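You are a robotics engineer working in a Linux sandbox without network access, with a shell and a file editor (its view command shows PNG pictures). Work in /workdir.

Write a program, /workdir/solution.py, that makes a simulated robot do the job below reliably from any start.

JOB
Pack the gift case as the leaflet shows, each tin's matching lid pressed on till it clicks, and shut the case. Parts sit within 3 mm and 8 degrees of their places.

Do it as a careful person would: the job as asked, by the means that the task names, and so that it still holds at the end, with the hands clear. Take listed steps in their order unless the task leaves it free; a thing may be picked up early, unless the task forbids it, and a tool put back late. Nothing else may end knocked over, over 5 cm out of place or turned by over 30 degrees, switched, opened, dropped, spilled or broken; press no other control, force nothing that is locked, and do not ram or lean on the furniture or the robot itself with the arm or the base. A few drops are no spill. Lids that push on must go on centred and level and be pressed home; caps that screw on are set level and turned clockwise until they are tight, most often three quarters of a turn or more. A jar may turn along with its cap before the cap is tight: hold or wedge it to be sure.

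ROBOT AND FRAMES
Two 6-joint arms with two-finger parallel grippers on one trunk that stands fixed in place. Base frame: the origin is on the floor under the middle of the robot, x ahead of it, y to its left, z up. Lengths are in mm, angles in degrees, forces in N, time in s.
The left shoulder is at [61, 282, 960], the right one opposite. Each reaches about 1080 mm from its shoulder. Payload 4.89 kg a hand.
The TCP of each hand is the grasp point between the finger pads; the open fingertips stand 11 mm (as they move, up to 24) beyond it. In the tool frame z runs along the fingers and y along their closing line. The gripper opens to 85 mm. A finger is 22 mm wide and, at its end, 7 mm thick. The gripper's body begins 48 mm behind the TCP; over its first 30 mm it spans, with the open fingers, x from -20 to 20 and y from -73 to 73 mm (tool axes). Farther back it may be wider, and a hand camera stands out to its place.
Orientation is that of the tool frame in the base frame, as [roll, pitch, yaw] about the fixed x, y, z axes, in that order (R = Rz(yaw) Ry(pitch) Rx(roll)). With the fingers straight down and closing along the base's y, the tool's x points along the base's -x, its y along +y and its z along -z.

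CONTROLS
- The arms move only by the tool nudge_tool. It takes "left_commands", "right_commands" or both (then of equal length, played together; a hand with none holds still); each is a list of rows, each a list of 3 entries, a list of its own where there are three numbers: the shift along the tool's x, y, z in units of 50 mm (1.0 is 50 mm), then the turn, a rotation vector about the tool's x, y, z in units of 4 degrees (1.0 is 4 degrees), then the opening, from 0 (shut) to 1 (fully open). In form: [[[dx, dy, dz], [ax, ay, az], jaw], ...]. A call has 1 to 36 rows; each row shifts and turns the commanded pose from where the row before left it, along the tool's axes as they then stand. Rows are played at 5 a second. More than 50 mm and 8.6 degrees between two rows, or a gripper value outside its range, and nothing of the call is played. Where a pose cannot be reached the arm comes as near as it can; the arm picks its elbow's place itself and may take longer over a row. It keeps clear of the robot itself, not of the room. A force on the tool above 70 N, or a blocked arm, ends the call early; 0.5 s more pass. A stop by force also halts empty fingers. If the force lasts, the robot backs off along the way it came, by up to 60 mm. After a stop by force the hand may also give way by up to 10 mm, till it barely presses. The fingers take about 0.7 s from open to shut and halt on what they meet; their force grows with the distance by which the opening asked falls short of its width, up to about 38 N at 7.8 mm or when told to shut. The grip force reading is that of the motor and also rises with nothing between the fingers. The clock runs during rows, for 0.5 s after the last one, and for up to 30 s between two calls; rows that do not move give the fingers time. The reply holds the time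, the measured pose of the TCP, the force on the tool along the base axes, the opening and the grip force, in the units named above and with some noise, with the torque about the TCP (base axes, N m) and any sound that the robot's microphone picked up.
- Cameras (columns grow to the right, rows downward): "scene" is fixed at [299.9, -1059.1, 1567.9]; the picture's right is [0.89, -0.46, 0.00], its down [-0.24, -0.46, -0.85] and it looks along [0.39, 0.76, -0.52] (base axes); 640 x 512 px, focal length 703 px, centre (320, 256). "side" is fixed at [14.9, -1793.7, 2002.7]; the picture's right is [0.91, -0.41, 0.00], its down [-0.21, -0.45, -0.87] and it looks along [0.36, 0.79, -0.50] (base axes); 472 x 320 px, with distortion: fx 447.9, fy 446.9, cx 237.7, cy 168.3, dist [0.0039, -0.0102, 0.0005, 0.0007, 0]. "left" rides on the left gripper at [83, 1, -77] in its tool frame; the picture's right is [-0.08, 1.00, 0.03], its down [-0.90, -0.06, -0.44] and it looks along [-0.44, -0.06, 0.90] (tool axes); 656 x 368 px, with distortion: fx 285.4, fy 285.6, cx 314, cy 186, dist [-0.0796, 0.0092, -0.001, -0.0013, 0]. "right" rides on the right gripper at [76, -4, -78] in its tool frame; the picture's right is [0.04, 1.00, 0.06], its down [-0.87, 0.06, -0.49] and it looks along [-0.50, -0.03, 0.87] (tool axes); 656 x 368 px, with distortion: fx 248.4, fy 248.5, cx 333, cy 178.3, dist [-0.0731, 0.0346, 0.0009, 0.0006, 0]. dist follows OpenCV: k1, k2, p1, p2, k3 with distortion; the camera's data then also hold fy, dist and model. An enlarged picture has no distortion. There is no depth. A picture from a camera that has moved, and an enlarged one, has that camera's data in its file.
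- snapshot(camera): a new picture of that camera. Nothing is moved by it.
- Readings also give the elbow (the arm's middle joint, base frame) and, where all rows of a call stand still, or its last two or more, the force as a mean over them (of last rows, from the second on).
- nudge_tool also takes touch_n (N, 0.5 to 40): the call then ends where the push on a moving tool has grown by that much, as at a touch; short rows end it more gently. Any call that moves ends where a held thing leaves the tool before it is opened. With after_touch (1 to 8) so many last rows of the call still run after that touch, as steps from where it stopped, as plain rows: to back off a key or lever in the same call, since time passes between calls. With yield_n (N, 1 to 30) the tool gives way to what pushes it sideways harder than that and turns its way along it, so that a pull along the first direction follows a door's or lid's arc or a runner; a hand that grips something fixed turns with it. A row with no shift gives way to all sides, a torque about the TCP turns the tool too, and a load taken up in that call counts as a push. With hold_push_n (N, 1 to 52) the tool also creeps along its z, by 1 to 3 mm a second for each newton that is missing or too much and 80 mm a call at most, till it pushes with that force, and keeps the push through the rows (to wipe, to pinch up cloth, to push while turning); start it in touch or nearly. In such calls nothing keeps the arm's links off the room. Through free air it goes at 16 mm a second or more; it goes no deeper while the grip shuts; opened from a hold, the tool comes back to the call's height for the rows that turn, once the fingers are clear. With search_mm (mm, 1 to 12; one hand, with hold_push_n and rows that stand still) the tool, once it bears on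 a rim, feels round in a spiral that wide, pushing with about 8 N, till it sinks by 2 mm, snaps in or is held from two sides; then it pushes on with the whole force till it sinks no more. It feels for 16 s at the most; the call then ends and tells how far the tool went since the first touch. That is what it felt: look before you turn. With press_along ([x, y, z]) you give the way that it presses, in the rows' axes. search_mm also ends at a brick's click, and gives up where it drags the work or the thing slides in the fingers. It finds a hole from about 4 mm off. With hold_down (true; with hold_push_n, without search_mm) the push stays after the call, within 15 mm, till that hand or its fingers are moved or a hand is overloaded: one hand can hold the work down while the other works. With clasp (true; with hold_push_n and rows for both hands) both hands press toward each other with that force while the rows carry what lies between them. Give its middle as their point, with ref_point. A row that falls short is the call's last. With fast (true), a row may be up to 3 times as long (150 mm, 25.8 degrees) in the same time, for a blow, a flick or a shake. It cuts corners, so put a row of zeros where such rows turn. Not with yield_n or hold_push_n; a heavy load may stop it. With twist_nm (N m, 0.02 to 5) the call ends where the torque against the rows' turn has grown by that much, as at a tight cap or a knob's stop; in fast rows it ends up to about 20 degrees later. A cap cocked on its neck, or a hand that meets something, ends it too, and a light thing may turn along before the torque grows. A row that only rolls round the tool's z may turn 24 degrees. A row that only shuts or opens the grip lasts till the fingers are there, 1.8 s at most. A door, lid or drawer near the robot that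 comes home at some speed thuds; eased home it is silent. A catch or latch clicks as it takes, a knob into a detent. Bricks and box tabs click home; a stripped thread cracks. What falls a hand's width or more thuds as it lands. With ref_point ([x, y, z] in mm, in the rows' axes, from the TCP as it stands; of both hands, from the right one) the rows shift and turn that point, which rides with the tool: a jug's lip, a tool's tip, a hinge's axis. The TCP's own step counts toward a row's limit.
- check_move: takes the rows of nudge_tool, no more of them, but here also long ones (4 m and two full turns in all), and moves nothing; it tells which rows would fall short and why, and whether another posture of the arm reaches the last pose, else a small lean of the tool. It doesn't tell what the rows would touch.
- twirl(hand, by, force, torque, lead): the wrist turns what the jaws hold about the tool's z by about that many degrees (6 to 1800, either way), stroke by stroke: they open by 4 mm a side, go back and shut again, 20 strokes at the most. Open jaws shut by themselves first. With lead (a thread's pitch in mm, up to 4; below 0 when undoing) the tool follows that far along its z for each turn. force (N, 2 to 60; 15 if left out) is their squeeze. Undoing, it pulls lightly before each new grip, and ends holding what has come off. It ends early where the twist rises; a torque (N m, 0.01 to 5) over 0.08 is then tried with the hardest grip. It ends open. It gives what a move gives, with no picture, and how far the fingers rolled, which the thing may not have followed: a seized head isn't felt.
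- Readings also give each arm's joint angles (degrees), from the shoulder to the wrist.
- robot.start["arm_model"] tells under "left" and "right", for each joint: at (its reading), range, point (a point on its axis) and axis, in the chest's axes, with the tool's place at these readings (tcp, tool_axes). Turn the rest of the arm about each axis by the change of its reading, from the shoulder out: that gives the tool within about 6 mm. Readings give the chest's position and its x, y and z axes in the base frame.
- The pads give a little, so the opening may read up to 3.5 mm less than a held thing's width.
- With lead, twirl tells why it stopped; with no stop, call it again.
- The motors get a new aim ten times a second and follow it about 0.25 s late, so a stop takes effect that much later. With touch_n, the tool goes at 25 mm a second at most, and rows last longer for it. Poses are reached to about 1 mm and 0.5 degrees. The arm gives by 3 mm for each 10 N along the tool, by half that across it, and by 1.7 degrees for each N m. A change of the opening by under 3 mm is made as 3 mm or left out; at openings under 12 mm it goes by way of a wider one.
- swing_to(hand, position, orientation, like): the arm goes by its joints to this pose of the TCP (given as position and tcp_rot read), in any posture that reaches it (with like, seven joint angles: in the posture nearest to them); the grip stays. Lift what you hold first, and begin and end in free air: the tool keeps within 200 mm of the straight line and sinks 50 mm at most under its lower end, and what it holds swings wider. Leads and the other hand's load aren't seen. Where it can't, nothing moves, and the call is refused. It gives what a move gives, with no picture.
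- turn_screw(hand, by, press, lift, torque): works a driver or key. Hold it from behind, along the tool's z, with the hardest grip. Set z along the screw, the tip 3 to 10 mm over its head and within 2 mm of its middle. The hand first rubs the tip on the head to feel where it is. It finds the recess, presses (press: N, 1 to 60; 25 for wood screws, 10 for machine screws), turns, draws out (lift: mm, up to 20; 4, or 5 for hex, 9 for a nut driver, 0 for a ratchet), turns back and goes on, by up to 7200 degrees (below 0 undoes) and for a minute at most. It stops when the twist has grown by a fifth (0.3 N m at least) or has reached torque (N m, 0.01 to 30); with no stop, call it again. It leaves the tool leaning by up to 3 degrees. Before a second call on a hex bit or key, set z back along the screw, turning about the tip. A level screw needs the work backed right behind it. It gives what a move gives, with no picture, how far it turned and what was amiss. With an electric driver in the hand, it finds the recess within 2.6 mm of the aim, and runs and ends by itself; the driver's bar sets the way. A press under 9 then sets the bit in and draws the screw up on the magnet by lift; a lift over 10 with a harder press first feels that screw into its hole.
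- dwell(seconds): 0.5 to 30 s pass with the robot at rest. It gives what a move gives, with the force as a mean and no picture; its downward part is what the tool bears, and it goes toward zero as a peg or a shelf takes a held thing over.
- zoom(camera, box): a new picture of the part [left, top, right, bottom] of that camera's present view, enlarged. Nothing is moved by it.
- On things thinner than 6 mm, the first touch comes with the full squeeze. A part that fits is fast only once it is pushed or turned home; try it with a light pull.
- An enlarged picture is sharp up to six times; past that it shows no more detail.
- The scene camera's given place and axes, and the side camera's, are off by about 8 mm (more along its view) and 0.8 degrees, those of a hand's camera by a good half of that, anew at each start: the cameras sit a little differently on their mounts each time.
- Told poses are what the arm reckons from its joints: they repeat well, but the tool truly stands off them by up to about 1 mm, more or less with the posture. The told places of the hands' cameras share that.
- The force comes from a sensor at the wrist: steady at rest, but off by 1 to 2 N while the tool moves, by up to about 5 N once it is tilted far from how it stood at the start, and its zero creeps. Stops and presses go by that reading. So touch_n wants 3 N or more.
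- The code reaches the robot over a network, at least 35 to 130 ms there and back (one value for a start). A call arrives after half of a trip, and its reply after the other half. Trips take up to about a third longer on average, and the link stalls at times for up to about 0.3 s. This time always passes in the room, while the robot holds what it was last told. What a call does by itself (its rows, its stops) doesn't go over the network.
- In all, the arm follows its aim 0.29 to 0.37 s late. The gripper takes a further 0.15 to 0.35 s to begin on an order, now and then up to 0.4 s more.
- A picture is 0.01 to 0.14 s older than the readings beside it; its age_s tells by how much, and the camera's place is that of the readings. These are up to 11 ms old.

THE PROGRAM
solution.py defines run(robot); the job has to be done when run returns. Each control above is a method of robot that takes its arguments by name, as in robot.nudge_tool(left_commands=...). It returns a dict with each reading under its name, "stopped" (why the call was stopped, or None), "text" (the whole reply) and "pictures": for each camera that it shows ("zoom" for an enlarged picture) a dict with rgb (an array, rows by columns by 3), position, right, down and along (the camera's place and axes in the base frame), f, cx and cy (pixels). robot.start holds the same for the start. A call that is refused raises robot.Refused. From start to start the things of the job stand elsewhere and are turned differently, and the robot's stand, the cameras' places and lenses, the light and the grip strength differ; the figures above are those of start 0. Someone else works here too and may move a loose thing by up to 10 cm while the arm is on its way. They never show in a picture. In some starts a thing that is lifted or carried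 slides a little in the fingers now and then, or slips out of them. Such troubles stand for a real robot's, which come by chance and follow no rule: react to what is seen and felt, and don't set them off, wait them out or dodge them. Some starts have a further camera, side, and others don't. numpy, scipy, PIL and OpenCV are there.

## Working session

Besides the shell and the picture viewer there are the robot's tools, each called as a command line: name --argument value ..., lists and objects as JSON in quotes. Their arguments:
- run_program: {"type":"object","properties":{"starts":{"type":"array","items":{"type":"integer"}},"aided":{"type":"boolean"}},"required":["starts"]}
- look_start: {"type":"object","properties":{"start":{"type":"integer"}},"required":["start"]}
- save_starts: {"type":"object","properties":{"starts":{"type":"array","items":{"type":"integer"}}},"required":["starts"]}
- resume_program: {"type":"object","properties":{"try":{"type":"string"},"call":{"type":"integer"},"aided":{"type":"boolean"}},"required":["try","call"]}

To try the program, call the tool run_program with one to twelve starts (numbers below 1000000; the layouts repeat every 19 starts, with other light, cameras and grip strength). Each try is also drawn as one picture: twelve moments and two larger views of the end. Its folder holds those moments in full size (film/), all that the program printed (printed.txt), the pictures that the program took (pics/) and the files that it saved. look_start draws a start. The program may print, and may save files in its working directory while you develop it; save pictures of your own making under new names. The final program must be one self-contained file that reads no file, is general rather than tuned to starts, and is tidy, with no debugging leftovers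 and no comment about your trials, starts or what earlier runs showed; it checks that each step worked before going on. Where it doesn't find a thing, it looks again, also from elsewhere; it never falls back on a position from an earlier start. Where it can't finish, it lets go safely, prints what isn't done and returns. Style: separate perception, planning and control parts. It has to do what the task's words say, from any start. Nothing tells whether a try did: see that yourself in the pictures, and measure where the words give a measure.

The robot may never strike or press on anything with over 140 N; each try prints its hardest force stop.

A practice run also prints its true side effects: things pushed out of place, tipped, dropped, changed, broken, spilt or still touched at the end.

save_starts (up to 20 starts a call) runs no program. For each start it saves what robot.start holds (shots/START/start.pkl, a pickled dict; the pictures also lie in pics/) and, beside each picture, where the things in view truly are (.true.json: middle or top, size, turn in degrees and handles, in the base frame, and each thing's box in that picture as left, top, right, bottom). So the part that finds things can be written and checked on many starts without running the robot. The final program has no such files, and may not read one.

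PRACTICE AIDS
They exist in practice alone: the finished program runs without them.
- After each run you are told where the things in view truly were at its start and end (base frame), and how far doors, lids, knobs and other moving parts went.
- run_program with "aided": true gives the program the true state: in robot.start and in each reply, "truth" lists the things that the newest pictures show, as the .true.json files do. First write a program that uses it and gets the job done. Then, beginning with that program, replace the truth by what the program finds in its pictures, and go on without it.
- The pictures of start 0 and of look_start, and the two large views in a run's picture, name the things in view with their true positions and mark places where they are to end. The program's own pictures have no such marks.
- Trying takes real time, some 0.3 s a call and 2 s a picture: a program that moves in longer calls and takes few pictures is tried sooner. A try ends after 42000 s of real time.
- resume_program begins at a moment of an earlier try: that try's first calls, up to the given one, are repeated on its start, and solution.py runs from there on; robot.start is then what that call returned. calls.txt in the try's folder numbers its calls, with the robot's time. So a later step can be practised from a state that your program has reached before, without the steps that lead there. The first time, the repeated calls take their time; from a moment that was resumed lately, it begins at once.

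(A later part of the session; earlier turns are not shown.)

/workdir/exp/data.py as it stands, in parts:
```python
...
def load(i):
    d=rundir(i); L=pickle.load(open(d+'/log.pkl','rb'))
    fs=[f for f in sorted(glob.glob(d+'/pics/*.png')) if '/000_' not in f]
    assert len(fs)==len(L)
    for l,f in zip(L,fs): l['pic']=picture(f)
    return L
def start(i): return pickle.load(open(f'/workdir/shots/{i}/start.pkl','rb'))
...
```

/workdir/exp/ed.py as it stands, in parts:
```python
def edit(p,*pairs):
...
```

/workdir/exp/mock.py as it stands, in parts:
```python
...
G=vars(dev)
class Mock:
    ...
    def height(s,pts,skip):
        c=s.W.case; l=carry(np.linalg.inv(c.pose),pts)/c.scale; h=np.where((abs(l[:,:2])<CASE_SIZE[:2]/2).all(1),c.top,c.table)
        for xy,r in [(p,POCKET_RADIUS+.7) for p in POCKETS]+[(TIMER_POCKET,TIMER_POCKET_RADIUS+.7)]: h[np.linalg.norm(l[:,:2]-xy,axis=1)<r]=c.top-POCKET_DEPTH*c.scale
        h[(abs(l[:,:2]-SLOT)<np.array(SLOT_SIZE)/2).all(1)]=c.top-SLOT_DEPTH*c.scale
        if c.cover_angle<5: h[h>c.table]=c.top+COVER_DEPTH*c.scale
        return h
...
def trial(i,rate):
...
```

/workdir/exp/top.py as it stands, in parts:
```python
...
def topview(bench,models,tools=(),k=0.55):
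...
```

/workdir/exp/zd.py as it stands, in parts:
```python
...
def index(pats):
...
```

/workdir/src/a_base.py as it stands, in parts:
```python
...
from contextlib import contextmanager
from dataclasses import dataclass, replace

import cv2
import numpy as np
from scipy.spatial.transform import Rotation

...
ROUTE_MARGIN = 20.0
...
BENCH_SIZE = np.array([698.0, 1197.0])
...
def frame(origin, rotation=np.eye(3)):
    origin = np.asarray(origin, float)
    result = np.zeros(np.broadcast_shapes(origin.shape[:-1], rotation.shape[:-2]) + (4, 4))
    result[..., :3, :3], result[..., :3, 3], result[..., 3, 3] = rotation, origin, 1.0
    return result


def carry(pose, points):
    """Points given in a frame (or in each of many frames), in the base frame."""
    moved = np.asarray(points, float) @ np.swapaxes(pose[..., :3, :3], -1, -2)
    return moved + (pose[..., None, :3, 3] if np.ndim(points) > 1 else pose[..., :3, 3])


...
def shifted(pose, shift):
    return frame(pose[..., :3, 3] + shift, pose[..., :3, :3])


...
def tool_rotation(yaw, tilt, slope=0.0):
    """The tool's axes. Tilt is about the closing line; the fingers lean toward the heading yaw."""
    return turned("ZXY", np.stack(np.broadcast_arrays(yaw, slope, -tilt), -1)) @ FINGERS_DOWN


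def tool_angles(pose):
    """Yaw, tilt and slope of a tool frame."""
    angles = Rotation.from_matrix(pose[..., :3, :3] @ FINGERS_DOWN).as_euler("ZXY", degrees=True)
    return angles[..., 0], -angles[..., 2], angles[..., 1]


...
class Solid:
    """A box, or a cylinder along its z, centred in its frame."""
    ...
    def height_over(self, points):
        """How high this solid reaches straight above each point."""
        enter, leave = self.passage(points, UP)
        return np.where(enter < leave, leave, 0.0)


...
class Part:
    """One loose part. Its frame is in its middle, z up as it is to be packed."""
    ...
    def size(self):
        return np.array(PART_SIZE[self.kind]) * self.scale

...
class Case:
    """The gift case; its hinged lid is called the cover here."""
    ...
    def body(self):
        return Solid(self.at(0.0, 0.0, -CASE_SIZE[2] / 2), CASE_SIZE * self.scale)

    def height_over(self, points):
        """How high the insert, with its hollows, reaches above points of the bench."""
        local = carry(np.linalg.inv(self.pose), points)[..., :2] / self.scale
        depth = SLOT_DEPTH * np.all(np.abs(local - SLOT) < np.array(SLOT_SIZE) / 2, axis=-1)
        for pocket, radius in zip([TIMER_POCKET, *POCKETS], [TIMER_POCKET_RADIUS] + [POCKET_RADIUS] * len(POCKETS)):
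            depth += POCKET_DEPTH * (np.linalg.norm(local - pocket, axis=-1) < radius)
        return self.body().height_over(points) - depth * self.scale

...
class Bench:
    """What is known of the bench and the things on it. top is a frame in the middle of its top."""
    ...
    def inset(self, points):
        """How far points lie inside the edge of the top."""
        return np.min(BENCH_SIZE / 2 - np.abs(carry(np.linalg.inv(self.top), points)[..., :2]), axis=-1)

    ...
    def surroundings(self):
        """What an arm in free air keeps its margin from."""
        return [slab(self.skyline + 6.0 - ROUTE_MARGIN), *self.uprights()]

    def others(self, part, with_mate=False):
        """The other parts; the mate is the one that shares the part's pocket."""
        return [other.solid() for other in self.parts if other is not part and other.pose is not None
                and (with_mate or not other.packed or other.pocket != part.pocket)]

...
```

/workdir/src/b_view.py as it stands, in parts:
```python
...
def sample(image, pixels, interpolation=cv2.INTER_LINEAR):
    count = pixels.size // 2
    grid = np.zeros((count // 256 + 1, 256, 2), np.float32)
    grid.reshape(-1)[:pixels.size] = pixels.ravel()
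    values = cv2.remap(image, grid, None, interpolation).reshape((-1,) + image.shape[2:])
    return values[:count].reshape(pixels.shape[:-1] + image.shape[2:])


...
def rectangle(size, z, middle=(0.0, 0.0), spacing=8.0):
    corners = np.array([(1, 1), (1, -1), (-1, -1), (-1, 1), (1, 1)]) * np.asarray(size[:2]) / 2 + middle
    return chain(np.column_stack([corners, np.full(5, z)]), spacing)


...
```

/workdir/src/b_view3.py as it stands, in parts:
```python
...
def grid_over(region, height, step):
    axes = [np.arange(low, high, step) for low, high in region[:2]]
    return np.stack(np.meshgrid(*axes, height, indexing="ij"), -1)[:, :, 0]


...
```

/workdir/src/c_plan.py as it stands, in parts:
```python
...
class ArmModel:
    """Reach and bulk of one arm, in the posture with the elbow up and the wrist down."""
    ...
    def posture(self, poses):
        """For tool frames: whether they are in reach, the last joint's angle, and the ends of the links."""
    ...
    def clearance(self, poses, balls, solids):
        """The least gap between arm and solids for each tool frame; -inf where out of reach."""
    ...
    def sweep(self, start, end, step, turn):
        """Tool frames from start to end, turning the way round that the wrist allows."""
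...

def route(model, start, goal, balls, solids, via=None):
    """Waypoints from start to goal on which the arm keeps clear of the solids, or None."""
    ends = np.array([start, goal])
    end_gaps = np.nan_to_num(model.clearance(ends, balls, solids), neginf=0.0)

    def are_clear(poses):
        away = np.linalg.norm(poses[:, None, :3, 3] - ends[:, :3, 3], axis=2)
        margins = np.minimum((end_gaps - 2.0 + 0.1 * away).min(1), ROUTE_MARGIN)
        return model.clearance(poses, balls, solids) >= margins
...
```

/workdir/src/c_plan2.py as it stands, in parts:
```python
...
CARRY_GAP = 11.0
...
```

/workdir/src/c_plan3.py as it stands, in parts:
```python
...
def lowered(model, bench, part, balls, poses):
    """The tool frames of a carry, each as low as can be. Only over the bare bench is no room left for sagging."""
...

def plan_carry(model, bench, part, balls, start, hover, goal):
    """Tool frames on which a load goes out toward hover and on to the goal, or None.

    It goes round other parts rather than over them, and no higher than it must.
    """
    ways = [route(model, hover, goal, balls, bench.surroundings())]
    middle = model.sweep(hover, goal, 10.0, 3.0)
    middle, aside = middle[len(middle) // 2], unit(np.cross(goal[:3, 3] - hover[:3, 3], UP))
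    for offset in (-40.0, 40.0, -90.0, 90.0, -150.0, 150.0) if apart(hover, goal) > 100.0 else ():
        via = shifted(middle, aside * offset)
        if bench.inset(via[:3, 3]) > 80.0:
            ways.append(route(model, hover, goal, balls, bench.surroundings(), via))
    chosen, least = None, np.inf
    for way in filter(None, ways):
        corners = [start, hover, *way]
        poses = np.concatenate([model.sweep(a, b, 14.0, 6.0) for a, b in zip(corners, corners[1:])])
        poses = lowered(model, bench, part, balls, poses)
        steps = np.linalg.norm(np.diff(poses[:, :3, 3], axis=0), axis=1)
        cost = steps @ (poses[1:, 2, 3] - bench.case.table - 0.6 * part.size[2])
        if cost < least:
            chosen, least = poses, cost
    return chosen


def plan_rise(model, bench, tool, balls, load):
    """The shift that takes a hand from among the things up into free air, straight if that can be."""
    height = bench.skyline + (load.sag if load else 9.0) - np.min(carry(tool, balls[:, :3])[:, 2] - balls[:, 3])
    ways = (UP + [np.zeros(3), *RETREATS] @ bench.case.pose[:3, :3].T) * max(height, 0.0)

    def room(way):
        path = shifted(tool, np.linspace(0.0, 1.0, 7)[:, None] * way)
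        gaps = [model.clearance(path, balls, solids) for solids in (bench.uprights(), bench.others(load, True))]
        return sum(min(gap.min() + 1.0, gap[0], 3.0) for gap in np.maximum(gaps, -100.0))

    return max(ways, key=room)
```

```bash
cd /workdir && grep -n "slipped" -B10 -A95 runs/027_start72/log.txt | cut -c1-170
```

```text
69-54/16 seen is_there blue tin 0.53 [ 0.6 -0.7 -0. ] [ 0.  0. -0.]
70-54/16 TAKE yellow tin left [955.4 184.5 758.1] [-10.   5.   0.] way [ 0.   0.  80.5] to [852.4  -6.5 790.7] cost 28
71-55/16     l 28 [955.8 183.9 865.7] F [ 0.   1.  -0.8] w 54.90  
72-56/16     l 2 [955.9 183.9 865.9] F [ 0.   0.8 -0.6] w 64.70  
73-57/17 seen is_there yellow tin 0.65 [-0.   0.4 -0. ] [0.  0.  0.1]
74-58/17     l 2 [955.2 184.7 865.7] F [-0.2  0.  -0.8] w 64.70  
75-59/17     l 18 touch=6.0 [955.1 185.  783.6] F [-0.4  0.4 -0.4] w 64.70  
76-60/18 seen is_there yellow tin 0.66 [ 0.1  0.  -0. ] [0. 0. 0.]
77-61/18     l 2 [955.2 185.  784. ] F [-0.1  0.5 -0.1] w 48.40  
78-62/18     l 36 [930.5 280.6 834.3] F [-0.2  0.3 -1.1] w 37.20 stopped in row 17 (left hand): the held thing 
79:62/18 TROUBLE it slipped out of the fingers
80-62/18 WITHDRAW
81-63/18     l 3 [930.4 280.5 865.7] F [-0.3  0.5 -1.1] w 40.00  
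82-63/18 FIND yellow tin
83-64/18     l 2 [930.4 280.5 871.8] F [-0.1  0.2 -0.9] w 40.00  
84-65/18     l 11 [ 892.5  325.5 1021.3] F [-0.1  0.3 -1.1] w 40.00  
85-66/18     l 2 [ 892.6  325.4 1021.1] F [-0.2  0.3 -0.9] w 85.30  
86-68/19     l 18 [ 886.   242.3 1020.8] F [ 0.1  1.  -0.6] w 85.30  
87-69/20 on_bench yellow tin 0.22 [952.2 343.7 758. ] [ 0.  0. -1.]
88-69/20 on_bench yellow tin 0.48 [952.6 343.6 758.1] [-1.   0.3  0. ]
89-69/20 on_things yellow tin 0.00 False False
90-69/20 on_things yellow tin 0.00 False False
91-70/20     l 24 [957.1 340.5 876. ] F [ 0.   0.3 -0.6] w 85.30  
92-73/22     l 34 [902.1 363.2 863. ] F [ 0.   0.3 -1.3] w 85.30  
93-75/24 on_bench yellow tin 0.28 [950.5 342.4 758.1] [ 0.  0. -1.]
94-75/24 on_bench yellow tin 0.61 [951.2 343.7 758.1] [-1.   0.3  0. ]
95-75/24 on_things yellow tin 0.00 False False
96-75/24 on_things yellow tin 0.00 False False
97-75/24 REVIEW
98-76/24     l 20 [ 429.8  569.2 1081.5] F [ 0.3 -0.2 -0.7] w 85.30  
99-77/24     r 22 [764.9 -56.4 985.6] F [-0.6 -0.3  0. ] w 85.30  
100-79/25     r 19 [773.6 -81.5 985.1] F [ 0.  -0.2 -0.4] w 85.30  
101-80/26 case 0.69 [ 0.6 -0.1 -0. ] 0.03
102-80/26 case 0.69 [ 0.6 -0.2 -0. ] 0.03
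103-80/26 seen is_there white tin 0.51 [ 0.5 -0.4 -0. ] [0. 0. 0.]
104-80/26 seen is_there blue tin 0.65 [-0.5 -0.2 -0. ] [0.  0.  0.1]
105-80/26 TAKE yellow tin left [951.2 343.7 758.1] [162. -55.   0.] way [ 0.   0.  80.5] to [850.7 -10.  792.2] cost 67
106-81/26     r 21 [ 430.1 -569.3 1080.4] F [ 0.4  0.2 -0.1] w 85.30  
107-82/26     l 2 [ 429.9  569.1 1081.4] F [-0.3  0.3 -1. ] w 64.50  
108-83/26     l 32 [924.3 352.9 840.7] F [-0.2  0.5 -2.1] w 64.50  
109-84/27 seen is_there yellow tin 0.53 [-0.1  0.1  0. ] [ 0.5  0.  -0. ]
110-85/27     l 2 [924.8 352.2 843.2] F [-0.4  1.  -2.4] w 64.50  
111-86/27     l 18 touch=6.0 [924.1 352.9 762.4] F [-0.2  0.8 -2.1] w 64.50  
112-87/28 seen is_there yellow tin 0.51 [-0.7  0.4  0. ] [-0.  0.  0.]
113-88/28     l 2 [924.1 353.  762.4] F [-0.2  0.4 -1.9] w 48.10  
114-89/28     l 36 [ 699.8  199.3 1001.9] F [ 0.2  0.8 -1.1] w 46.80  
115-90/28     l 31 [851.4 -11.1 840.7] F [-0.2  0.6 -0.4] w 46.80  
116-91/29 hold yellow tin 0.31 [-2.9 -0.1 -7. ] [ 0.   5.8 -0. ]
117-91/29 case 0.83 [-0.1 -0.1 -0. ] -0.02
118-91/29 TROUBLE it does not go into its place
119-91/29 WITHDRAW
120-92/29     l 36 [793.9 213.3 872.3] F [-0.2  0.4 -1.7] w 46.80  
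121-93/29     l 12 [826.3 238.8 791.4] F [-0.3  0.6 -2.2] w 46.80  
122-94/29     l 8 touch=6.0 [826.6 237.9 780.6] F [-0.4  0.7 -1.3] w 46.30 stopped in row 7 (left hand): the force on th 
123-95/29     l 2 [826.1 238.7 780.5] F [ 0.1  0.4 -1.6] w 54.30  
124-96/29     l 5 [825.7 238.5 822.5] F [ 0.   0.6 -2.2] w 54.30  
125-96/29 FIND yellow tin
126-97/29     l 5 [825.5 238.5 870.3] F [-0.3  0.3 -2.5] w 54.30  
127-98/29     l 12 [809.  269.  977.7] F [-0.2  0.5 -0.8] w 54.30  
128-99/29     l 2 [809.  268.9 977.7] F [ 0.   0.4 -0.6] w 85.30  
129-101/30     l 19 [795.3 213.7 977.2] F [ 0.7  0.7 -0.6] w 85.30  
130-102/31 on_bench yellow tin 0.59 [845.1 219.3 758. ] [0. 0. 1.]
131-102/31 on_bench yellow tin 0.14 [848.4 220.7 758. ] [ 0.3 -1.  -0. ]
132-102/31 on_things yellow tin 0.04 [704.5 204.  758.6] [0. 0. 1.]
133-102/31 on_things yellow tin 0.15 [960.4  77.2 796. ] [-0.4  0.6  0.7]
134-103/31     l 19 [819.1 266.6 862.9] F [ 0.   0.8 -1.4] w 85.30  
135-106/33     l 10 [795.6 239.4 862.4] F [ 0.1  0.9 -1.4] w 85.30  
136-108/35 on_bench yellow tin 0.74 [845.  219.3 758.2] [0. 0. 1.]
137-108/35 on_bench yellow tin 0.23 [845.3 219.6 758.1] [ 0.9 -0.4 -0. ]
138-108/35 on_things yellow tin 0.00 False False
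139-108/35 on_things yellow tin 0.00 False False
140-108/35 REVIEW
141-109/35     l 19 [ 429.4  569.2 1079.6] F [ 0.3  0.2 -1.1] w 85.30  
142-110/35     r 22 [764.7 -57.4 984.7] F [-0.1 -0.3 -0.3] w 85.30  
143-112/36     r 19 [774.1 -80.4 985.6] F [ 0.3  0.3 -0.1] w 85.30  
144-113/37 case 0.71 [ 0.1  0.2 -0. ] 0.03
145-113/37 case 0.71 [ 0.1  0.2 -0. ] 0.03
146-113/37 seen is_there white tin 0.50 [ 0.4 -0.3 -0. ] [0. 0. 0.]
147-113/37 seen is_there blue tin 0.66 [-0.6 -0.2 -0. ] [0.  0.  0.1]
148-113/37 TAKE yellow tin left [845.  219.3 758.2] [-39.8  -0.    0. ] way [ 0.   0.  80.4] to [853.1  -6.1 789.7] cost 30
149-114/37     r 21 [ 429.4 -570.1 1079.5] F [ 0.4 -0.2  0. ] w 85.30  
150-115/37     l 2 [ 429.5  569.2 1079.5] F [-0.4  0.5 -1. ] w 64.50  
151-116/37     l 21 [845.  219.8 862.3] F [-0.7  0.7 -0.8] w 64.50  
152-117/38 seen is_there yellow tin 0.62 [ 0.1  0.3 -0. ] [0. 0. 0.]
153-118/38     l 2 [844.8 220.3 863.6] F [-0.3  0.8 -1.3] w 64.50  
154-119/38     l 17 touch=6.0 [845.  220.1 783.6] F [-0.1  0.7 -0.8] w 64.50  
155-120/39 seen is_there yellow tin 0.68 [ 0.  -0.2  0. ] [ 0.  0. -0.]
156-121/39     l 2 [845.  220.2 783.8] F [-0.3  0.7 -0.8] w 48.40  
157-122/39     l 36 [ 778.4  129.8 1027.9] F [-0.1  1.  -1.5] w 48.40  
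158-123/39     l 24 [852.7  -6.5 839. ] F [-0.2  0.8 -1.1] w 48.40  
159-124/40 hold yellow tin 0.67 [0.1 0.  0.1] [-0.1  0.6  0. ]
160-124/40 case 0.79 [ 0.1  0.  -0. ] -0.02
161-125/40     l 6 touch=6.0 [852.5  -6.3 816.6] F [-0.3  0.4 -1.2] w 48.40  
162-126/40     l 2 [852.5  -6.5 815.9] F [ 0.   0.6 -1.4] w 48.40  
163-127/40     l 15 touch=6.0 [852.7  -6.6 790.5] F [-0.6  1.  -1. ] w 48.40 stopped in row 14 (left hand): the force on t 
164-128/40     l 2 [852.7  -6.6 790.5] F [-0.5  0.6 -0.9] w 54.90  
165-129/40     l 6 [852.9  -6.7 862. ] F [-0.1  0.8 -1.5] w 54.90  
166-130/41 seen is_there yellow tin 0.65 [ 0.2  0.  -0. ] [ 0.  0. -0.]
167-130/41 TAKE red tin right [ 816.8 -211.8  758. ] [10. -0.  0.] way [ 0.   0.  80.5] to [783.9  -3.3 789.7] cost 36
168-131/41     l 28 [ 432.5  570.3 1082.9] F [ 0.1  0.4 -0.9] w 54.90  
169-132/41     l 2 [ 429.5  569.9 1080.6] F [ 0.2  0.7 -1.1] w 54.90  
170-133/41     r 2 [ 429.5 -569.9 1079.7] F [ 0.1 -0.7 -0.5] w 64.50  
171-134/41     r 20 [ 816.6 -211.7  863.5] F [ 0.2 -0.4 -0.4] w 64.50  
172-135/42 seen is_there red tin 0.65 [ 0.3 -0.3 -0. ] [ 0.  0. -0.]
173-136/42     r 18 touch=6.0 [ 816.5 -211.8  783.5] F [ 0.3 -0.5 -0.1] w 64.50  
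174-137/43 seen is_there red tin 0.65 [ 0.1 -0.1 -0. ] [ 0.  0. -0.]
```

```bash
cd /workdir/exp && export OMP_NUM_THREADS=1 OPENBLAS_NUM_THREADS=1 && cat > t42.py <<'E'
"""collect plan_carry and route calls from the mock"""
import mock,pickle,copy
from mock import *
calls=[]; routes=[]
old=G['plan_carry']; oldr=G['route']
def dump(b): return dict(case=vars(b.case),sheet=vars(b.sheet),parts=[vars(p) for p in b.parts],top=b.top)
def pc(model,bench,part,balls,start,hover,goal):
    t=time.time(); r=old(model,bench,part,balls,start,hover,goal)
    calls.append(pickle.dumps((I,vars(model),dump(bench),bench.parts.index(part),balls,start,hover,goal)))
    h=None if r is None else r[:,2,3].max()-start[2,3]
    if r is None or h>100: print('  ',I,part,h and round(h),r is not None and len(r),'%.1fs'%(time.time()-t))
    return r
def rt(model,start,goal,balls,solids,via=None):
    r=oldr(model,start,goal,balls,solids,via)
    if via is None and (r is None or len(r)>1): routes.append(pickle.dumps((I,vars(model),start,goal,balls,[vars(s) for s in solids],r)))
    return r
mock.EXTRA=dict(plan_carry=pc,route=rt)
for I in map(int,sys.argv[2:]): trial(I,0)
pickle.dump((calls,routes),open('/tmp/carries%s.pkl'%sys.argv[1],'wb'))
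E
(python t42.py a 0 1 2 3 4 5 6 7 8 9 > /tmp/a.txt 2>&1 & python t42.py b 10 11 12 13 14 15 16 17 18 > /tmp/b.txt 2>&1; wait); cat /tmp/a.txt /tmp/b.txt
```

```text
0 ok 174 1544 28s
1 ok 174 1595 33s
2 ok 173 1616 32s
3 ok 180 1681 35s
4 ok 179 1745 40s
   5 yellow tin 117 30 0.3s
   5 red tin 183 39 0.5s
   5 steel infuser 225 44 0.7s
5 ok 185 1784 37s
6 ok 175 1614 30s
7 ok 173 1557 27s
8 ok 175 1598 34s
9 ok 174 1596 27s
   10 white tin 223 57 0.7s
   10 blue tin 112 43 0.6s
   10 yellow tin 134 44 0.5s
   10 steel infuser 233 49 1.1s
10 ok 180 1862 39s
11 ok 173 1563 26s
   12 blue lid 119 45 0.8s
   12 red lid 124 34 0.4s
   12 green lid 106 45 0.5s
   12 wooden scoop 136 50 1.0s
12 ok 189 1888 39s
   13 blue lid 120 66 0.5s
   13 red lid 101 43 0.4s
   13 green lid 120 56 0.7s
13 ok 189 1950 35s
14 ok 171 1508 28s
   15 white tin 245 50 0.8s
   15 yellow tin 246 62 0.4s
   15 wooden timer 123 49 0.5s
   15 steel infuser 125 50 0.8s
15 ok 179 1844 33s
   16 blue tin 108 49 0.7s
   16 yellow tin 146 43 0.5s
   16 red lid 122 31 0.3s
16 ok 191 2109 44s
   17 blue lid 126 55 0.8s
   17 red lid 244 59 1.0s
   17 green lid 134 54 0.7s
17 ok 180 1902 32s
18 ok 176 1576 22s
```

```bash
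cd /workdir/exp && export OMP_NUM_THREADS=1 OPENBLAS_NUM_THREADS=1 && cp /tmp/carries?.pkl . && cat > t43.py <<'E'
"""replay recorded plan_carry and route calls"""
from dev import *
import pickle
def mk(d):
    m=ArmModel.__new__(ArmModel); vars(m).update(d); return m
calls,routes=pickle.load(open('carries%s.pkl'%sys.argv[1],'rb')); out=[]
for c in calls:
    I,m,b,k,balls,start,hover,goal=pickle.loads(c); m=mk(m); b=Bench(Case(**b['case']),Solid(**b['sheet']),[Part(**p) for p in b['parts']],b['top']); p=b.parts[k]
    t=time.time(); r=plan_carry(m,b,p,balls,start,hover,goal); t=time.time()-t
    if r is None: print(I,p,'NONE'); continue
    st=np.linalg.norm(np.diff(r[:,:3,3],axis=0),axis=1); h=r[:,2,3]-start[2,3]
    turn=np.degrees(Rotation.from_matrix(np.swapaxes(r[:-1,:3,:3],1,2)@r[1:,:3,:3]).magnitude()).sum()
    out.append((len(r),st.sum(),turn,h.max(),h.sum(),b.inset(r[:,:3,3]).min(),t))
    if h.max()>100 or t>3 or len(r)>80: print(I,p,np.round(out[-1],1))
np.set_printoptions(precision=1,suppress=True); print('carries rows,length,turn,hmax,hsum,inset,t',np.mean(out,0),np.max(out,0),np.min(out,0)); out=[]
for c in routes:
    I,m,start,goal,balls,solids,r0=pickle.loads(c); m=mk(m)
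    t=time.time(); r=route(m,start,goal,balls,[Solid(**s) for s in solids]); t=time.time()-t
    if r is None: print(I,'route NONE',r0 is None); continue
    out.append((len(r),np.linalg.norm(np.diff(np.array([start,*r])[:,:3,3],axis=0),axis=1).sum(),t))
print('routes',len(out),np.mean(out,0),np.max(out,0))
E
(python t43.py a > /tmp/a.txt 2>&1 & python t43.py b > /tmp/b.txt 2>&1; wait); tail -n 2 /tmp/a.txt /tmp/b.txt; cp -r ../src /tmp/src027
```

```text
==> /tmp/a.txt <==
carries rows,length,turn,hmax,hsum,inset,t [  30.9  391.8   47.2   67.9 1214.9  123.2    0.6] [  69.  1032.1  184.   224.7 4662.8  314.1    1.2] [ 13.  142.6   0.   44.9 477.5 -24.4   0.1]
routes 74 [  2.4 390.2   0.2] [  3.  860.2   0.5]

==> /tmp/b.txt <==
carries rows,length,turn,hmax,hsum,inset,t [  34.3  442.3   54.4   81.8 1615.7   97.8    0.6] [  66.   949.7  286.   246.1 7338.2  289.5    1.3] [  14.   122.9    0.    24.5  399.8 -169.1    0.1]
routes 97 [  2.6 544.9   0.3] [  3.  911.    0.7]
```

```bash
cd /workdir/exp && export OMP_NUM_THREADS=1 OPENBLAS_NUM_THREADS=1 && cat ed.py && python - <<'E'
from ed import edit
s=open('../src/c_plan.py').read()
i=s.index('def route(')
s=s[:i]+'''def route(model, start, goal, balls, solids, price=None):
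    """Waypoints from start to goal on which the arm keeps clear of the solids, or None.

    The way is short, or else cheap by a price that is asked for each place on it.
    """
    ends = np.array([goal, start])
    end_gaps = np.nan_to_num(model.clearance(ends, balls, solids), neginf=0.0)

    def are_clear(poses):
        away = np.linalg.norm(poses[:, None, :3, 3] - ends[:, :3, 3], axis=2)
        margins = np.minimum((end_gaps - 2.0 + 0.1 * away).min(1), ROUTE_MARGIN)
        return model.clearance(poses, balls, solids) >= margins

    @cache
    def is_free(a, b):
        return are_clear(model.sweep(nodes[a], nodes[b], 12.0, 5.0)).all()

    vias = scattered(np.array([start, *model.sweep(start, goal, 20.0, 10.0)]))
    nodes = np.concatenate([ends, vias[are_clear(vias)]])
    if not price and is_free(1, 0):
        return [goal]
    graph = links(nodes, price)
    for _ in range(300):
        onward, way = dijkstra(graph, indices=0, return_predecessors=True)[1], [1]
        while way[-1] > 0:
            way.append(onward[way[-1]])
        if way[-1] < 0:
            break
        blocked = [(b, a) for a, b in zip(way, way[1:]) if not is_free(a, b)]
        if not blocked:
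            return list(nodes[way[1:]])
        graph[tuple(zip(*blocked))] = np.inf
    return None


def scattered(poses, count=1000):
    """Copies of the poses, shifted at random to all sides, and some of them upward."""
    random = np.random.default_rng(0)
    shifts = random.normal(size=(count, 3)) * random.choice([40.0, 100.0, 200.0], (count, 1))
    shifts[:, 2] = np.maximum(shifts[:, 2], 0.0)
    return shifted(random.choice(poses, count), shifts)


def links(poses, price):
    """The costs of going between those of the tool frames that are near each other, as a graph."""
    marks = np.hstack([poses[:, :3, 3], 80.0 * poses[:, :3, 0]])
    lengths = cdist(marks, marks)
    a, b = np.nonzero(lengths < 150.0)
    places = np.linspace(marks[a, :3], marks[b, :3], 5)
    prices = price(places).mean(0) if price else 1.0
    return csr_matrix(((lengths[a, b] + 5.0) * prices, (a, b)), lengths.shape)


'''
open('../src/c_plan.py','w').write(s)
edit('src/a_base.py',('from dataclasses import dataclass, replace\n','from dataclasses import dataclass, replace\nfrom functools import cache\n'),
('from scipy.spatial.transform','from scipy.sparse import csr_matrix\nfrom scipy.sparse.csgraph import dijkstra\nfrom scipy.spatial.distance import cdist\nfrom scipy.spatial.transform'))
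s=open('../src/c_plan3.py').read()
i=s.index('def plan_carry('); j=s.index('def plan_rise')
s=s[:i]+'''def plan_carry(model, bench, part, balls, start, hover, goal):
    """Tool frames on which a load goes out toward hover and on to the goal, or None.

    It stays over the bench, goes round other things rather than over them, and no higher than it must.
    """
    grid = grid_over(bench.region, bench.case.table, 5.0)
    relief = np.max([thing.height_over(grid) for thing in [bench.case.body(), *bench.others(part)]], axis=0)
    footprint = cv2.getStructuringElement(cv2.MORPH_ELLIPSE, (int(part.size[0] + 2.5 * CARRY_GAP) // 5 | 1,) * 2)
    relief = cv2.dilate(relief.astype(np.float32), footprint)

    def price(places):
        below = sample(relief, (places - grid[0, 0])[..., 1::-1] / 5.0)
        above = np.maximum(places[..., 2] - min(hover[2, 3], goal[2, 3]), 0.0)
        return 30.0 + 1.3 * below + above + 5.0 * np.maximum(80.0 - bench.inset(places), 0.0)

    way = route(model, hover, goal, balls, bench.surroundings(), price)
    if not way:
        return None
    corners = [start, hover, *way]
    poses = np.concatenate([model.sweep(a, b, 14.0, 6.0) for a, b in zip(corners, corners[1:])])
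    return lowered(model, bench, part, balls, poses)


'''+s[j:]
open('../src/c_plan3.py','w').write(s)
E
grep -n "^def sample" -A14 ../src/b_view.py; (python t43.py a > /tmp/a.txt 2>&1 & python t43.py b > /tmp/b.txt 2>&1; wait); cat /tmp/a.txt /tmp/b.txt
```

```text
def edit(p,*pairs):
    p='/workdir/'+p; s=open(p).read()
    for a,b in pairs:
        if isinstance(a,tuple):
            i=s.index(a[0]); j=s.index(a[1],i) if a[1] else len(s); s=s[:i]+b+s[j:]
        else:
            assert a in s,(p,a); s=s.replace(a,b)
    open(p,'w').write(s)
19:def sample(image, pixels, interpolation=cv2.INTER_LINEAR):
20-    count = pixels.size // 2
21-    grid = np.zeros((count // 256 + 1, 256, 2), np.float32)
22-    grid.reshape(-1)[:pixels.size] = pixels.ravel()
23-    values = cv2.remap(image, grid, None, interpolation).reshape((-1,) + image.shape[2:])
24-    return values[:count].reshape(pixels.shape[:-1] + image.shape[2:])
25-
26-
27-def ramp(values, zero, one):
28-    return np.clip((values - zero) / (one - zero), 0.0, 1.0)
29-
30-
31-def kept(method):
32-    """Lets a view keep the images that it has derived last."""
33-    def fetch(view, key):
5 blue tin [  48.   618.4    9.   116.1 3274.7   99.     0.5]
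5 red tin [  41.   541.3   85.   104.6 2428.5  132.1    0.7]
5 green tin [  51.   689.2  133.7  116.  3180.7   41.5    0.4]
5 steel infuser [  46.   577.3   13.8  121.  2288.7   34.8    0.5]
carries rows,length,turn,hmax,hsum,inset,t [  32.7  397.7   48.    64.3 1169.2  124.6    0.4] [  55.   727.9  184.   121.  3274.7  314.1    0.7] [ 14.  147.3   0.   43.4 496.1  -4.7   0.3]
0 route NONE False
2 route NONE False
8 route NONE False
routes 71 [  3.5 364.8   0.1] [  7.  860.2   0.3]
10 blue tin [  50.   646.4   39.   124.2 2636.2   80.2    0.5]
12 yellow lid [  79.  1042.2   81.9  125.1 3264.1   40.     0.6]
12 green lid [  69.   821.7  188.6  109.9 3166.2   42.6    0.5]
15 white tin [  57.   745.7   33.8  237.9 5820.2   87.4    0.4]
15 blue tin [  52.   650.7  129.2  250.  7214.2  135.9    0.4]
15 yellow tin [  49.   671.3   86.3  238.1 5672.8  148.     0.3]
15 wooden timer [  62.   809.9   23.4  245.9 6978.3  110.3    0.5]
15 steel infuser [  53.   742.5   58.6  246.1 6143.1  105.1    0.5]
16 wooden scoop NONE
17 blue lid [  65.   874.6   97.8  203.7 5603.2   95.3    0.5]
17 red lid [  63.   841.1   29.6  157.7 3983.9  154.6    0.5]
17 green lid [  72.   919.2  120.3  176.1 4740.9  148.9    0.5]
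carries rows,length,turn,hmax,hsum,inset,t [  35.9  443.5   56.8   77.1 1561.3  108.6    0.4] [  79.  1042.2  286.   250.  7214.2  289.5    0.6] [ 14.  123.6   0.   24.5 399.8 -21.6   0.3]
16 route NONE False
routes 96 [  4.7 496.4   0.1] [  8.  913.1   0.3]
```

```bash
cd /workdir/exp && export OMP_NUM_THREADS=1 OPENBLAS_NUM_THREADS=1 && cat > t44.py <<'E'
from dev import *
import pickle,dev
np.set_printoptions(precision=1,suppress=True,linewidth=200)
def mk(d):
    m=ArmModel.__new__(ArmModel); vars(m).update(d); return m
cnt=[0]; od=dev.dijkstra
def dj(*a,**k): cnt[0]+=1; return od(*a,**k)
dev.dijkstra=dj
for f in 'ab':
  calls,routes=pickle.load(open('carries%s.pkl'%f,'rb'))
  for c in routes:
    I,m,start,goal,balls,solids,r0=pickle.loads(c); m=mk(m); S=[Solid(**s) for s in solids]; cnt[0]=0
    r=route(m,start,goal,balls,S)
    if r is None or cnt[0]>100:
        print(I,cnt,r is None)
        for p in [start,*r0]: print('   ',p[:3,3],np.array(tool_angles(p)),m.posture(p[None])[1],np.array([m.clearance(p[None],balls,[s])[0] for s in S]))
E
python t44.py
```

```text
0 [173] False
    [960.  460.  856.4] [11.  0.  0.] [-0.1] [ 35.4 125.6 494.4 993.3]
    [783.6 255.8 857.4] [-22.   0.   0.] [-19.6] [ 36.4  49.2 395.1 799.6]
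    [816.3 152.7 856.4] [-33.  -0.   0.] [-23.2] [ 35.4  30.3 295.4 700.8]
0 [300] True
    [912.5  16.1 827.8] [76. 20.  0.] [59.9] [ 27.7  13.3 124.5 307.1]
    [861.8   2.7 831.6] [76. 20.  0.] [59.9] [ 31.5  32.8 155.9 318.1]
    [765.2 133.1 833.9] [56.7 20.   0. ] [28.3] [ 33.8  69.1 292.9 425.1]
    [745.6 205.5 834.4] [47. 20.  0.] [13.4] [ 34.3  81.7 352.9 458.8]
0 [147] False
    [889.  359.  856.4] [ 1. -0. -0.] [-4.1] [ 33.5  22.7 423.5 894.2]
    [819.6 307.9 859. ] [-11.4  -0.    0. ] [-13.] [ 36.1  30.5 415.6 847.1]
    [762.1  83.3 856.4] [-33.  -0.   0.] [-17.3] [ 33.5  88.8 288.1 633.3]
1 [144] False
    [839.9 181.2 853.7] [-24.  -0.  -0.] [-16.4] [ 59.1  29.9 147.9 668.6]
    [796.6 226.3 857.3] [-24.  -0.  -0.] [-19.4] [ 62.6  58.5 200.5 721.3]
    [825.6 370.3 857.4] [11.6 -0.   0. ] [5.3] [ 62.7  44.  243.4 846.7]
    [874.  493.  856.8] [32. -0.  0.] [17.4] [ 62.1 117.8 307.8 961.7]
2 [300] True
    [950.6 236.3 855. ] [-97.  30.  -0.] [-103.2] [ 35.4  42.3 176.9 861.3]
    [844.9 216.4 857.6] [-61.  30.  -0.] [-60.5] [ 38.   42.7 220.6 857.9]
    [764.9  80.8 855. ] [-16.  30.   0.] [-0.2] [ 35.4  88.8 232.5 714.2]
2 [108] False
    [764.9  80.8 851.9] [-16.  30.   0.] [-0.2] [ 58.7 107.  253.3 713.8]
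    [869.1 278.  854.4] [99.5 -0.   0. ] [100.1] [ 63.9  43.5 237.2 830.8]
    [995.3 308.7 854. ] [138. -10.   0.] [135.2] [ 61.8  96.3 189.9 878.8]
5 [186] False
    [846.6  74.8 851. ] [24.  5.  0.] [0.1] [ 35.6  28.9 334.4 580.8]
    [838.7  52.9 906.8] [33.9  5.   0. ] [11.3] [ 91.5  41.  353.4 579.7]
    [867.7 -23.5 868.3] [93.4  5.   0. ] [77.1] [ 52.9  26.7 246.3 541.1]
    [ 839.7 -106.1  851. ] [143.   5.   0.] [131.4] [ 35.6  30.6 187.1 530.2]
5 [108] False
    [ 839.7 -106.1  847.7] [143.   5.   0.] [131.4] [ 59.   40.  185.6 529.9]
    [ 878.3 -107.1  959.5] [95.1  2.9  0. ] [83.8] [171.2  96.7 244.  521.4]
    [810.4  46.5 911.4] [56.8  1.3  0. ] [33.8] [123.4  46.7 366.8 586.1]
    [717.  102.  850.1] [28. -0.  0.] [-1.3] [ 62.3  47.7 421.4 627. ]
6 [164] False
    [763.  493.4 860.8] [17. 20. -0.] [0.1] [  36.7  182.4  579.3 1044.2]
    [845.4 197.  865.5] [19.2 20.   0. ] [26.9] [ 41.4  48.1 305.6 775.9]
    [971.9 111.3 860.8] [20. 20.  0.] [31.8] [ 36.7  31.7 173.1 692.4]
6 [139] False
    [836.1 384.  859.8] [ 3. 10. -0.] [-4.5] [ 34.7  63.6 459.4 966.4]
    [820.5 320.9 865.3] [ 3.6 10.  -0. ] [1.] [ 40.1  41.3 416.9 903. ]
    [850.7 156.  863.8] [ 8.8 10.   0. ] [18.7] [ 38.7  75.6 272.3 738.3]
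    [930.5  61.3 859.8] [10. 10.  0.] [25.] [ 34.7  94.1 155.9 645. ]
8 [300] True
    [ 710.  -215.   827.5] [-34.  -0.   0.] [1.8] [ 27.5 132.7 310.4 329.4]
    [ 666.7 -169.8  831. ] [-34.  -0.   0.] [1.1] [ 31.  144.2 354.9 381.1]
    [740.8  48.7 838.2] [-22.6  -0.    0. ] [-3.9] [ 38.2  25.3 296.7 577.5]
    [852.2 176.9 835.9] [-18.  -0.   0.] [-10.2] [ 35.9  76.8 244.  683.2]
8 [239] False
    [875.2 120.  841.5] [-30.   0.  -0.] [-18.7] [ 39.   33.  207.8 634. ]
    [724.8  34.7 856.9] [-32.2   2.7  -0. ] [-12.3] [ 54.   41.9 323.7 578. ]
    [ 687.6 -133.8  829.7] [-34.   5.  -0.] [-1.8] [ 26.3 114.6 346.2 421. ]
9 [122] False
    [835.9  -9.6 848.6] [-44.   5.   0.] [-24.2] [ 59.1  58.6 283.2 654.5]
    [801.7 160.6 883.9] [-14.6   5.    0. ] [-5.3] [ 94.3  25.7 417.6 804.8]
    [725.5 256.  851.6] [-2.  5.  0.] [0.6] [ 62.1  27.3 522.6 886. ]
9 [105] False
    [778.1  56.8 832.1] [50. -0.  0.] [25.4] [ 39.   24.5 340.1 432. ]
    [754.8 -84.2 870.3] [33. -5.  0.] [16.7] [ 76.4  41.9 326.  420.3]
    [ 691.2 -141.4  825.6] [20.2 -8.7  0. ] [7.2] [ 31.1  34.8 341.2 370.4]
    [ 651.8 -132.8  821.1] [ 16. -10.   0.] [1.7] [ 26.5  27.9 371.8 371. ]
9 [219] False
    [ 651.8 -132.8  821.1] [ 16. -10.   0.] [1.7] [ 27.7  22.8 371.8 371. ]
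    [ 734.  -135.   875.2] [ 22.7 -10.    0. ] [9.6] [ 81.8  47.7 326.4 406.4]
    [ 753.  -115.1  868.1] [ 26. -10.   0.] [11.6] [ 74.7  46.6 309.  408.4]
    [774.4  -5.1 827.6] [ 36. -10.   0.] [14.3] [ 34.2  22.8 301.2 412.4]
12 [113] False
    [ 682.9 -242.9  842.4] [-80.  -0.   0.] [-83.9] [ 39.   31.6 313.6 510.5]
    [ 851.7 -331.4  883.4] [-42.9  -0.    0. ] [-39.6] [ 80.   27.1 170.7 487.1]
    [ 865.1 -524.   914.4] [-30.5  -0.    0. ] [-13.7] [111.   78.5 150.2 354. ]
    [ 876.  -490.   829.7] [-12.  -0.   0.] [2.3] [ 26.3  30.2  98.9 345.1]
12 [111] False
    [ 876.  -490.   829.7] [-12.   0.  -0.] [2.3] [ 27.4  30.2  89.3 345.1]
    [ 899.4 -428.   924.8] [-19.   0.  -0.] [-9.3] [122.6  63.5 134.2 436.7]
    [ 852.6 -325.7  897.4] [-54.   0.  -0.] [-51.1] [ 95.2  32.7 169.5 497. ]
    [ 738.3 -268.7  836.8] [-75.  -0.   0.] [-76.5] [ 34.6  22.1 245.  500.1]
12 [119] False
    [ 738.3 -268.7  842.4] [-80.  -0.   0.] [-81.5] [ 39.   31.6 260.1 501.5]
    [ 624.  -201.5  864.8] [-64.  10.   0.] [-76.1] [ 59.8  62.9 394.9 565.9]
    [ 539.2 -331.4  845.1] [-24.  35.   0.] [-21.6] [ 39.7  46.5 433.6 430.4]
    [ 602.7 -362.7  841.8] [-0. 50.  0.] [8.2] [ 32.8  13.2 365.6 363.3]
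12 [182] False
    [ 602.7 -362.7  841.8] [-0. 50.  0.] [8.2] [ 23.   13.2 365.6 363.3]
    [ 567.7 -390.4  893.6] [-0. 50.  0.] [12.6] [ 74.8  43.  409.3 361.1]
    [ 600.6 -382.7  971.6] [-34.3   7.1   0. ] [-25.2] [157.2  33.6 417.1 436.6]
    [ 605.6 -352.3  976.3] [-40.  -0.   0.] [-33.] [163.1  22.9 421.2 460.3]
16 [300] True
    [ 742.1 -122.1  845.7] [15. 30.  0.] [46.8] [ 31.2  58.3 325.9 502.3]
    [ 872.4 -117.6  855.4] [-22.8  30.    0. ] [2.8] [ 41.   21.8 206.  518.7]
    [917.   41.3 893.6] [-41.7  30.    0. ] [-26.4] [ 79.1  50.9 183.3 659.7]
    [946.4  92.7 845.7] [-89.  30.   0.] [-83.5] [ 31.2  94.5 170.1 700.3]
17 [101] False
    [ 780.7 -238.8  859.1] [-59.   5.  -0.] [-64.1] [ 64.7  39.7 206.3 489.7]
    [ 571.3 -231.   863.6] [-12.3  21.7   0. ] [-20.6] [ 67.4  46.8 409.5 446.2]
    [ 536.8 -331.4  851.1] [-12.3  21.7   0. ] [-7.8] [ 54.9  32.8 411.4 370.6]
    [ 578.6 -354.6  827.4] [25. 35.  0.] [38.3] [ 31.1   9.2 343.8 299. ]
```

```bash
cd /workdir/exp && export OMP_NUM_THREADS=1 OPENBLAS_NUM_THREADS=1 && python - <<'E'
from ed import edit
edit('src/c_plan.py',(('def route(',None),'''def route(model, start, goal, balls, solids, price=None):
    """Waypoints from start to goal on which the arm keeps clear of the solids, or None.

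    The way is short, or else cheap by a price that is asked for each place on it.
    """
    ends = np.array([start, goal])
    end_gaps = np.nan_to_num(model.clearance(ends, balls, solids), neginf=0.0)

    def are_clear(poses):
        away = np.linalg.norm(poses[:, None, :3, 3] - ends[:, :3, 3], axis=2)
        margins = np.minimum((end_gaps - 2.0 + 0.1 * away).min(1), ROUTE_MARGIN)
        return model.clearance(poses, balls, solids) >= margins

    def is_free(a, b):
        return are_clear(model.sweep(a, b, 12.0, 5.0)).all()

    if not price and is_free(start, goal):
        return [goal]
    for count in (1500, 6000):
        vias = scattered(np.array([start, *model.sweep(start, goal, 20.0, 10.0)]), count)
        way = cheapest_way(np.array([start, *vias[are_clear(vias)], goal]), is_free, price)
        if way:
            return (cheapest_way(np.array(way), is_free, price) or way)[1:]
    return None


def scattered(poses, count):
    """Copies of the poses, shifted and turned at random; half of them stay at their height."""
    random = np.random.default_rng(0)
    steps = random.normal(size=(count, 5)) * random.choice([30.0, 70.0, 130.0, 200.0], (count, 1))
    steps[:, 2] = np.maximum(steps[:, 2], 0.0)
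    poses = random.choice(poses, count)
    yaw, tilt, slope = tool_angles(poses)
    return frame(poses[:, :3, 3] + steps[:, :3], tool_rotation(yaw + steps[:, 3] / 8, tilt + steps[:, 4] / 12, slope))


def cheapest_way(poses, is_free, price):
    """The cheapest free way from the first of the tool frames to the last, from neighbour to neighbour; or None."""
    marks = np.hstack([poses[:, :3, 3], 80.0 * poses[:, :3, 0]])
    lengths, neighbours = KDTree(marks).query(marks, min(25, len(poses)))
    prices = price(np.linspace(marks[:, None, :3], marks[neighbours, :3], 9)).mean(0) if price else 1.0
    graph = csr_array((np.ravel((lengths + 5.0) * prices), (np.indices(lengths.shape)[0].ravel(), neighbours.ravel())))
    graph = graph.maximum(graph.T)
    is_open = cache(lambda a, b: is_free(poses[a], poses[b]))
    for _ in range(300):
        onward, way = dijkstra(graph, indices=len(poses) - 1, return_predecessors=True)[1], [0]
        while onward[way[-1]] >= 0:
            way.append(onward[way[-1]])
        blocked = [(b, a) for a, b in zip(way, way[1:]) if not is_open(a, b)]
        if not blocked:
            return list(poses[way]) if len(way) > 1 else None
        graph[tuple(zip(*blocked))] = np.inf
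    return None


'''))
edit('src/a_base.py',('csr_matrix','csr_array'),('from scipy.spatial.distance import cdist','from scipy.spatial import KDTree'))
E
(python t43.py a > /tmp/a.txt 2>&1 & python t43.py b > /tmp/b.txt 2>&1; wait); cat /tmp/a.txt /tmp/b.txt; python t44.py
```

```text
5 blue tin [  51.   735.3   62.5  129.2 3579.9  105.3    0.5]
5 yellow tin [  35.   392.   119.7  104.1 2103.3  208.9    0.4]
5 steel infuser [  51.   673.8  129.3  127.  2286.3   34.8    0.5]
carries rows,length,turn,hmax,hsum,inset,t [  32.3  395.7   55.3   64.7 1165.9  125.8    0.4] [  56.   735.3  185.9  129.2 3579.9  314.1    0.5] [ 13.  142.6   0.   47.1 477.5  -4.7   0.2]
routes 74 [  2.7 362.2   0.1] [  5.  863.9   0.2]
10 white tin [  53.   684.6  104.8  227.3 5308.6  236.4    0.5]
13 blue lid [  89.   822.8  365.4  121.5 5743.5   -9.2    0.6]
13 wooden scoop [  60.   793.    37.9  243.2 7558.    72.2    0.5]
15 white tin [  50.   705.8   48.3  243.3 5981.4   87.4    0.4]
15 blue tin [  46.   659.3  107.2  248.3 6143.5  125.5    0.4]
15 yellow tin [  60.   798.6  115.1  253.2 6118.8  142.3    0.5]
15 wooden timer [  65.  1037.7   73.6  187.6 4555.2  110.3    0.5]
15 steel infuser [  48.   671.8   64.6  243.3 6144.4  105.1    0.5]
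17 white lid [  86.  1086.1  157.9   73.5 4303.1   42.8    0.7]
17 red lid [  59.   835.   101.2  165.3 3695.8  154.6    0.5]
17 green lid [  62.   867.4  119.4  168.4 4086.1  148.9    0.6]
carries rows,length,turn,hmax,hsum,inset,t [  35.3  440.6   67.3   77.5 1603.9  110.8    0.4] [  89.  1086.1  365.4  253.2 7558.   289.5    0.7] [ 14.  122.9   1.   24.5 399.8  -9.2   0.2]
routes 97 [  3.2 494.2   0.1] [  7.  914.    0.2]
```

```bash
cd /workdir/exp && export OMP_NUM_THREADS=1 OPENBLAS_NUM_THREADS=1 && python - <<'E'
from ed import edit
edit('src/c_plan.py',(('    for count in (1500, 6000):','def scattered'),'''    vias = scattered(np.array([start, *model.sweep(start, goal, 20.0, 10.0)]), 6000)
    way = cheapest_way(np.array([start, *vias[are_clear(vias)], goal]), is_free, price)
    return way and (cheapest_way(np.array(way), is_free, price) or way)[1:]


'''),('[30.0, 70.0, 130.0, 200.0]','[30.0, 80.0, 140.0, 200.0]'),('steps[:, 3] / 8, tilt + steps[:, 4] / 12','steps[:, 3] / 6, tilt + steps[:, 4] / 10'))
edit('src/c_plan3.py',('1.3 * below + above + 5.0','1.3 * below + 2.0 * above + 8.0'))
E
(python t43.py a > /tmp/a.txt 2>&1 & python t43.py b > /tmp/b.txt 2>&1; wait); cat /tmp/a.txt /tmp/b.txt; cat top.py | head -40
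```

```text
5 blue tin [  49.   688.    28.6  115.2 3298.3  106.8    0.8]
carries rows,length,turn,hmax,hsum,inset,t [  32.6  398.2   58.4   63.1 1161.6  125.1    0.5] [  59.   824.6  193.4  115.2 3298.3  314.1    0.8] [ 13.  142.6   0.   47.1 477.5  -4.7   0.4]
routes 74 [  2.9 359.8   0.2] [  6.  843.7   0.3]
10 white tin [  42.   525.6  111.5  158.2 3376.6  236.4    0.5]
10 blue tin [  41.   524.   101.5  103.7 2042.1   68.3    0.6]
15 white tin [  54.   727.9  103.3  168.6 3976.9   87.4    0.6]
15 yellow tin [  42.   453.4  145.   176.2 4349.2  195.1    0.5]
15 wooden timer [  71.   965.5  131.9  180.  4747.3  110.3    0.8]
15 steel infuser [  59.   799.6  120.6  164.7 3870.8  105.1    0.8]
17 white lid [  81.   995.2  171.1   86.4 4470.8   42.8    0.8]
carries rows,length,turn,hmax,hsum,inset,t [  35.1  431.3   72.6   70.3 1400.2  109.6    0.6] [  81.   995.2  316.5  180.  4747.3  289.5    0.8] [ 14.  148.1   1.   24.5 399.8  -4.    0.4]
routes 97 [  3.5 481.4   0.2] [  8.  901.9   0.4]
from t9 import *
def topview(bench,models,tools=(),k=0.55):
    W,H=int(1500*k),int(1000*k); im=np.full((H,W,3),255,np.uint8)
    def px(p): p=np.asarray(p); return np.stack([(750-p[...,1])*k,(1300-p[...,0])*k],-1).round().astype(np.int32)
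    def box(s,col):
        c=carry(s.pose,lattice(s.size/2+1e-6,1e9)+np.array(list(itertools.product((-.5,.5),repeat=3)))*s.size)
        cv2.polylines(im,[cv2.convexHull(px(c))],True,col,1)
    box(bench.case.body(),(0,0,0)); box(bench.case.cover(),(0,128,0)); box(bench.sheet,(128,128,128))
    col=dict(white=(160,160,160),blue=(255,0,0),yellow=(0,200,230),red=(0,0,255),green=(0,200,0),steel=(60,60,60),wooden=(30,100,160))
    for p in bench.parts:
        if p.is_round and p.pose[2,2]>.9: cv2.circle(im,tuple(map(int,px(p.pose[:3,3]))),int(p.size[0]/2*k),col[p.colour],-1 if p.kind!='lid' else 1)
        else: box(p.solid(),col[p.colour])
    for m in models.values():
        cv2.circle(im,tuple(map(int,px(m.base))),int(920*k),(200,200,255),1)
    for x in range(400,1300,100): cv2.putText(im,str(x),(2,int((1300-x)*k)),0,.35,(0,0,0))
    for y in range(-600,700,200): cv2.putText(im,str(y),(int((750-y)*k),H-3),0,.35,(0,0,0))
    return im
if __name__=='__main__':
    ims=[]
    for i in map(int,sys.argv[1:]):
        im=topview(*world(i)); cv2.putText(im,str(i),(60,30),0,1,(0,0,0)); ims.append(im[20:,80:-80])
    while len(ims)%3: ims.append(ims[0]*0)
    cv2.imwrite('/workdir/view/m.png',np.vstack([np.hstack(ims[j:j+3]) for j in range(0,len(ims),3)]))
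```

```bash
cd /workdir/exp && export OMP_NUM_THREADS=1 OPENBLAS_NUM_THREADS=1 && cat > t45.py <<'E'
from top import *
import pickle
def mk(d):
    m=ArmModel.__new__(ArmModel); vars(m).update(d); return m
ims={}; k=.7
def px(p): p=np.asarray(p); return np.stack([(750-p[...,1])*k,(1300-p[...,0])*k],-1).round().astype(np.int32)
for f in 'ab':
  calls,routes=pickle.load(open('carries%s.pkl'%f,'rb'))
  for c in calls:
    I,m,b,j,balls,start,hover,goal=pickle.loads(c)
    if str(I) not in sys.argv[1:]: continue
    m=mk(m); b=Bench(Case(**b['case']),Solid(**b['sheet']),[Part(**p) for p in b['parts']],b['top']); p=b.parts[j]
    if I not in ims:
        ims[I]=topview(b,{},k=k); cv2.polylines(ims[I],[cv2.convexHull(px(carry(b.top,rectangle(BENCH_SIZE,0.)[:,0])))],True,(200,200,200))
    r=plan_carry(m,b,p,balls,start,hover,goal)
    for q in r:
        h=np.clip((q[2,3]-start[2,3])/180,0,1); cv2.circle(ims[I],tuple(map(int,px(q[:3,3]))),2,(int(255*(1-h)),0,int(255*h)),-1)
ims=[im[110:620,130:-40] for im in ims.values()]
cv2.imwrite('/workdir/view/m.png',np.vstack([np.hstack(ims[j:j+2]) for j in range(0,len(ims),2)]))
E
python t45.py 5 10 15 17
```

```text
(no output)
```

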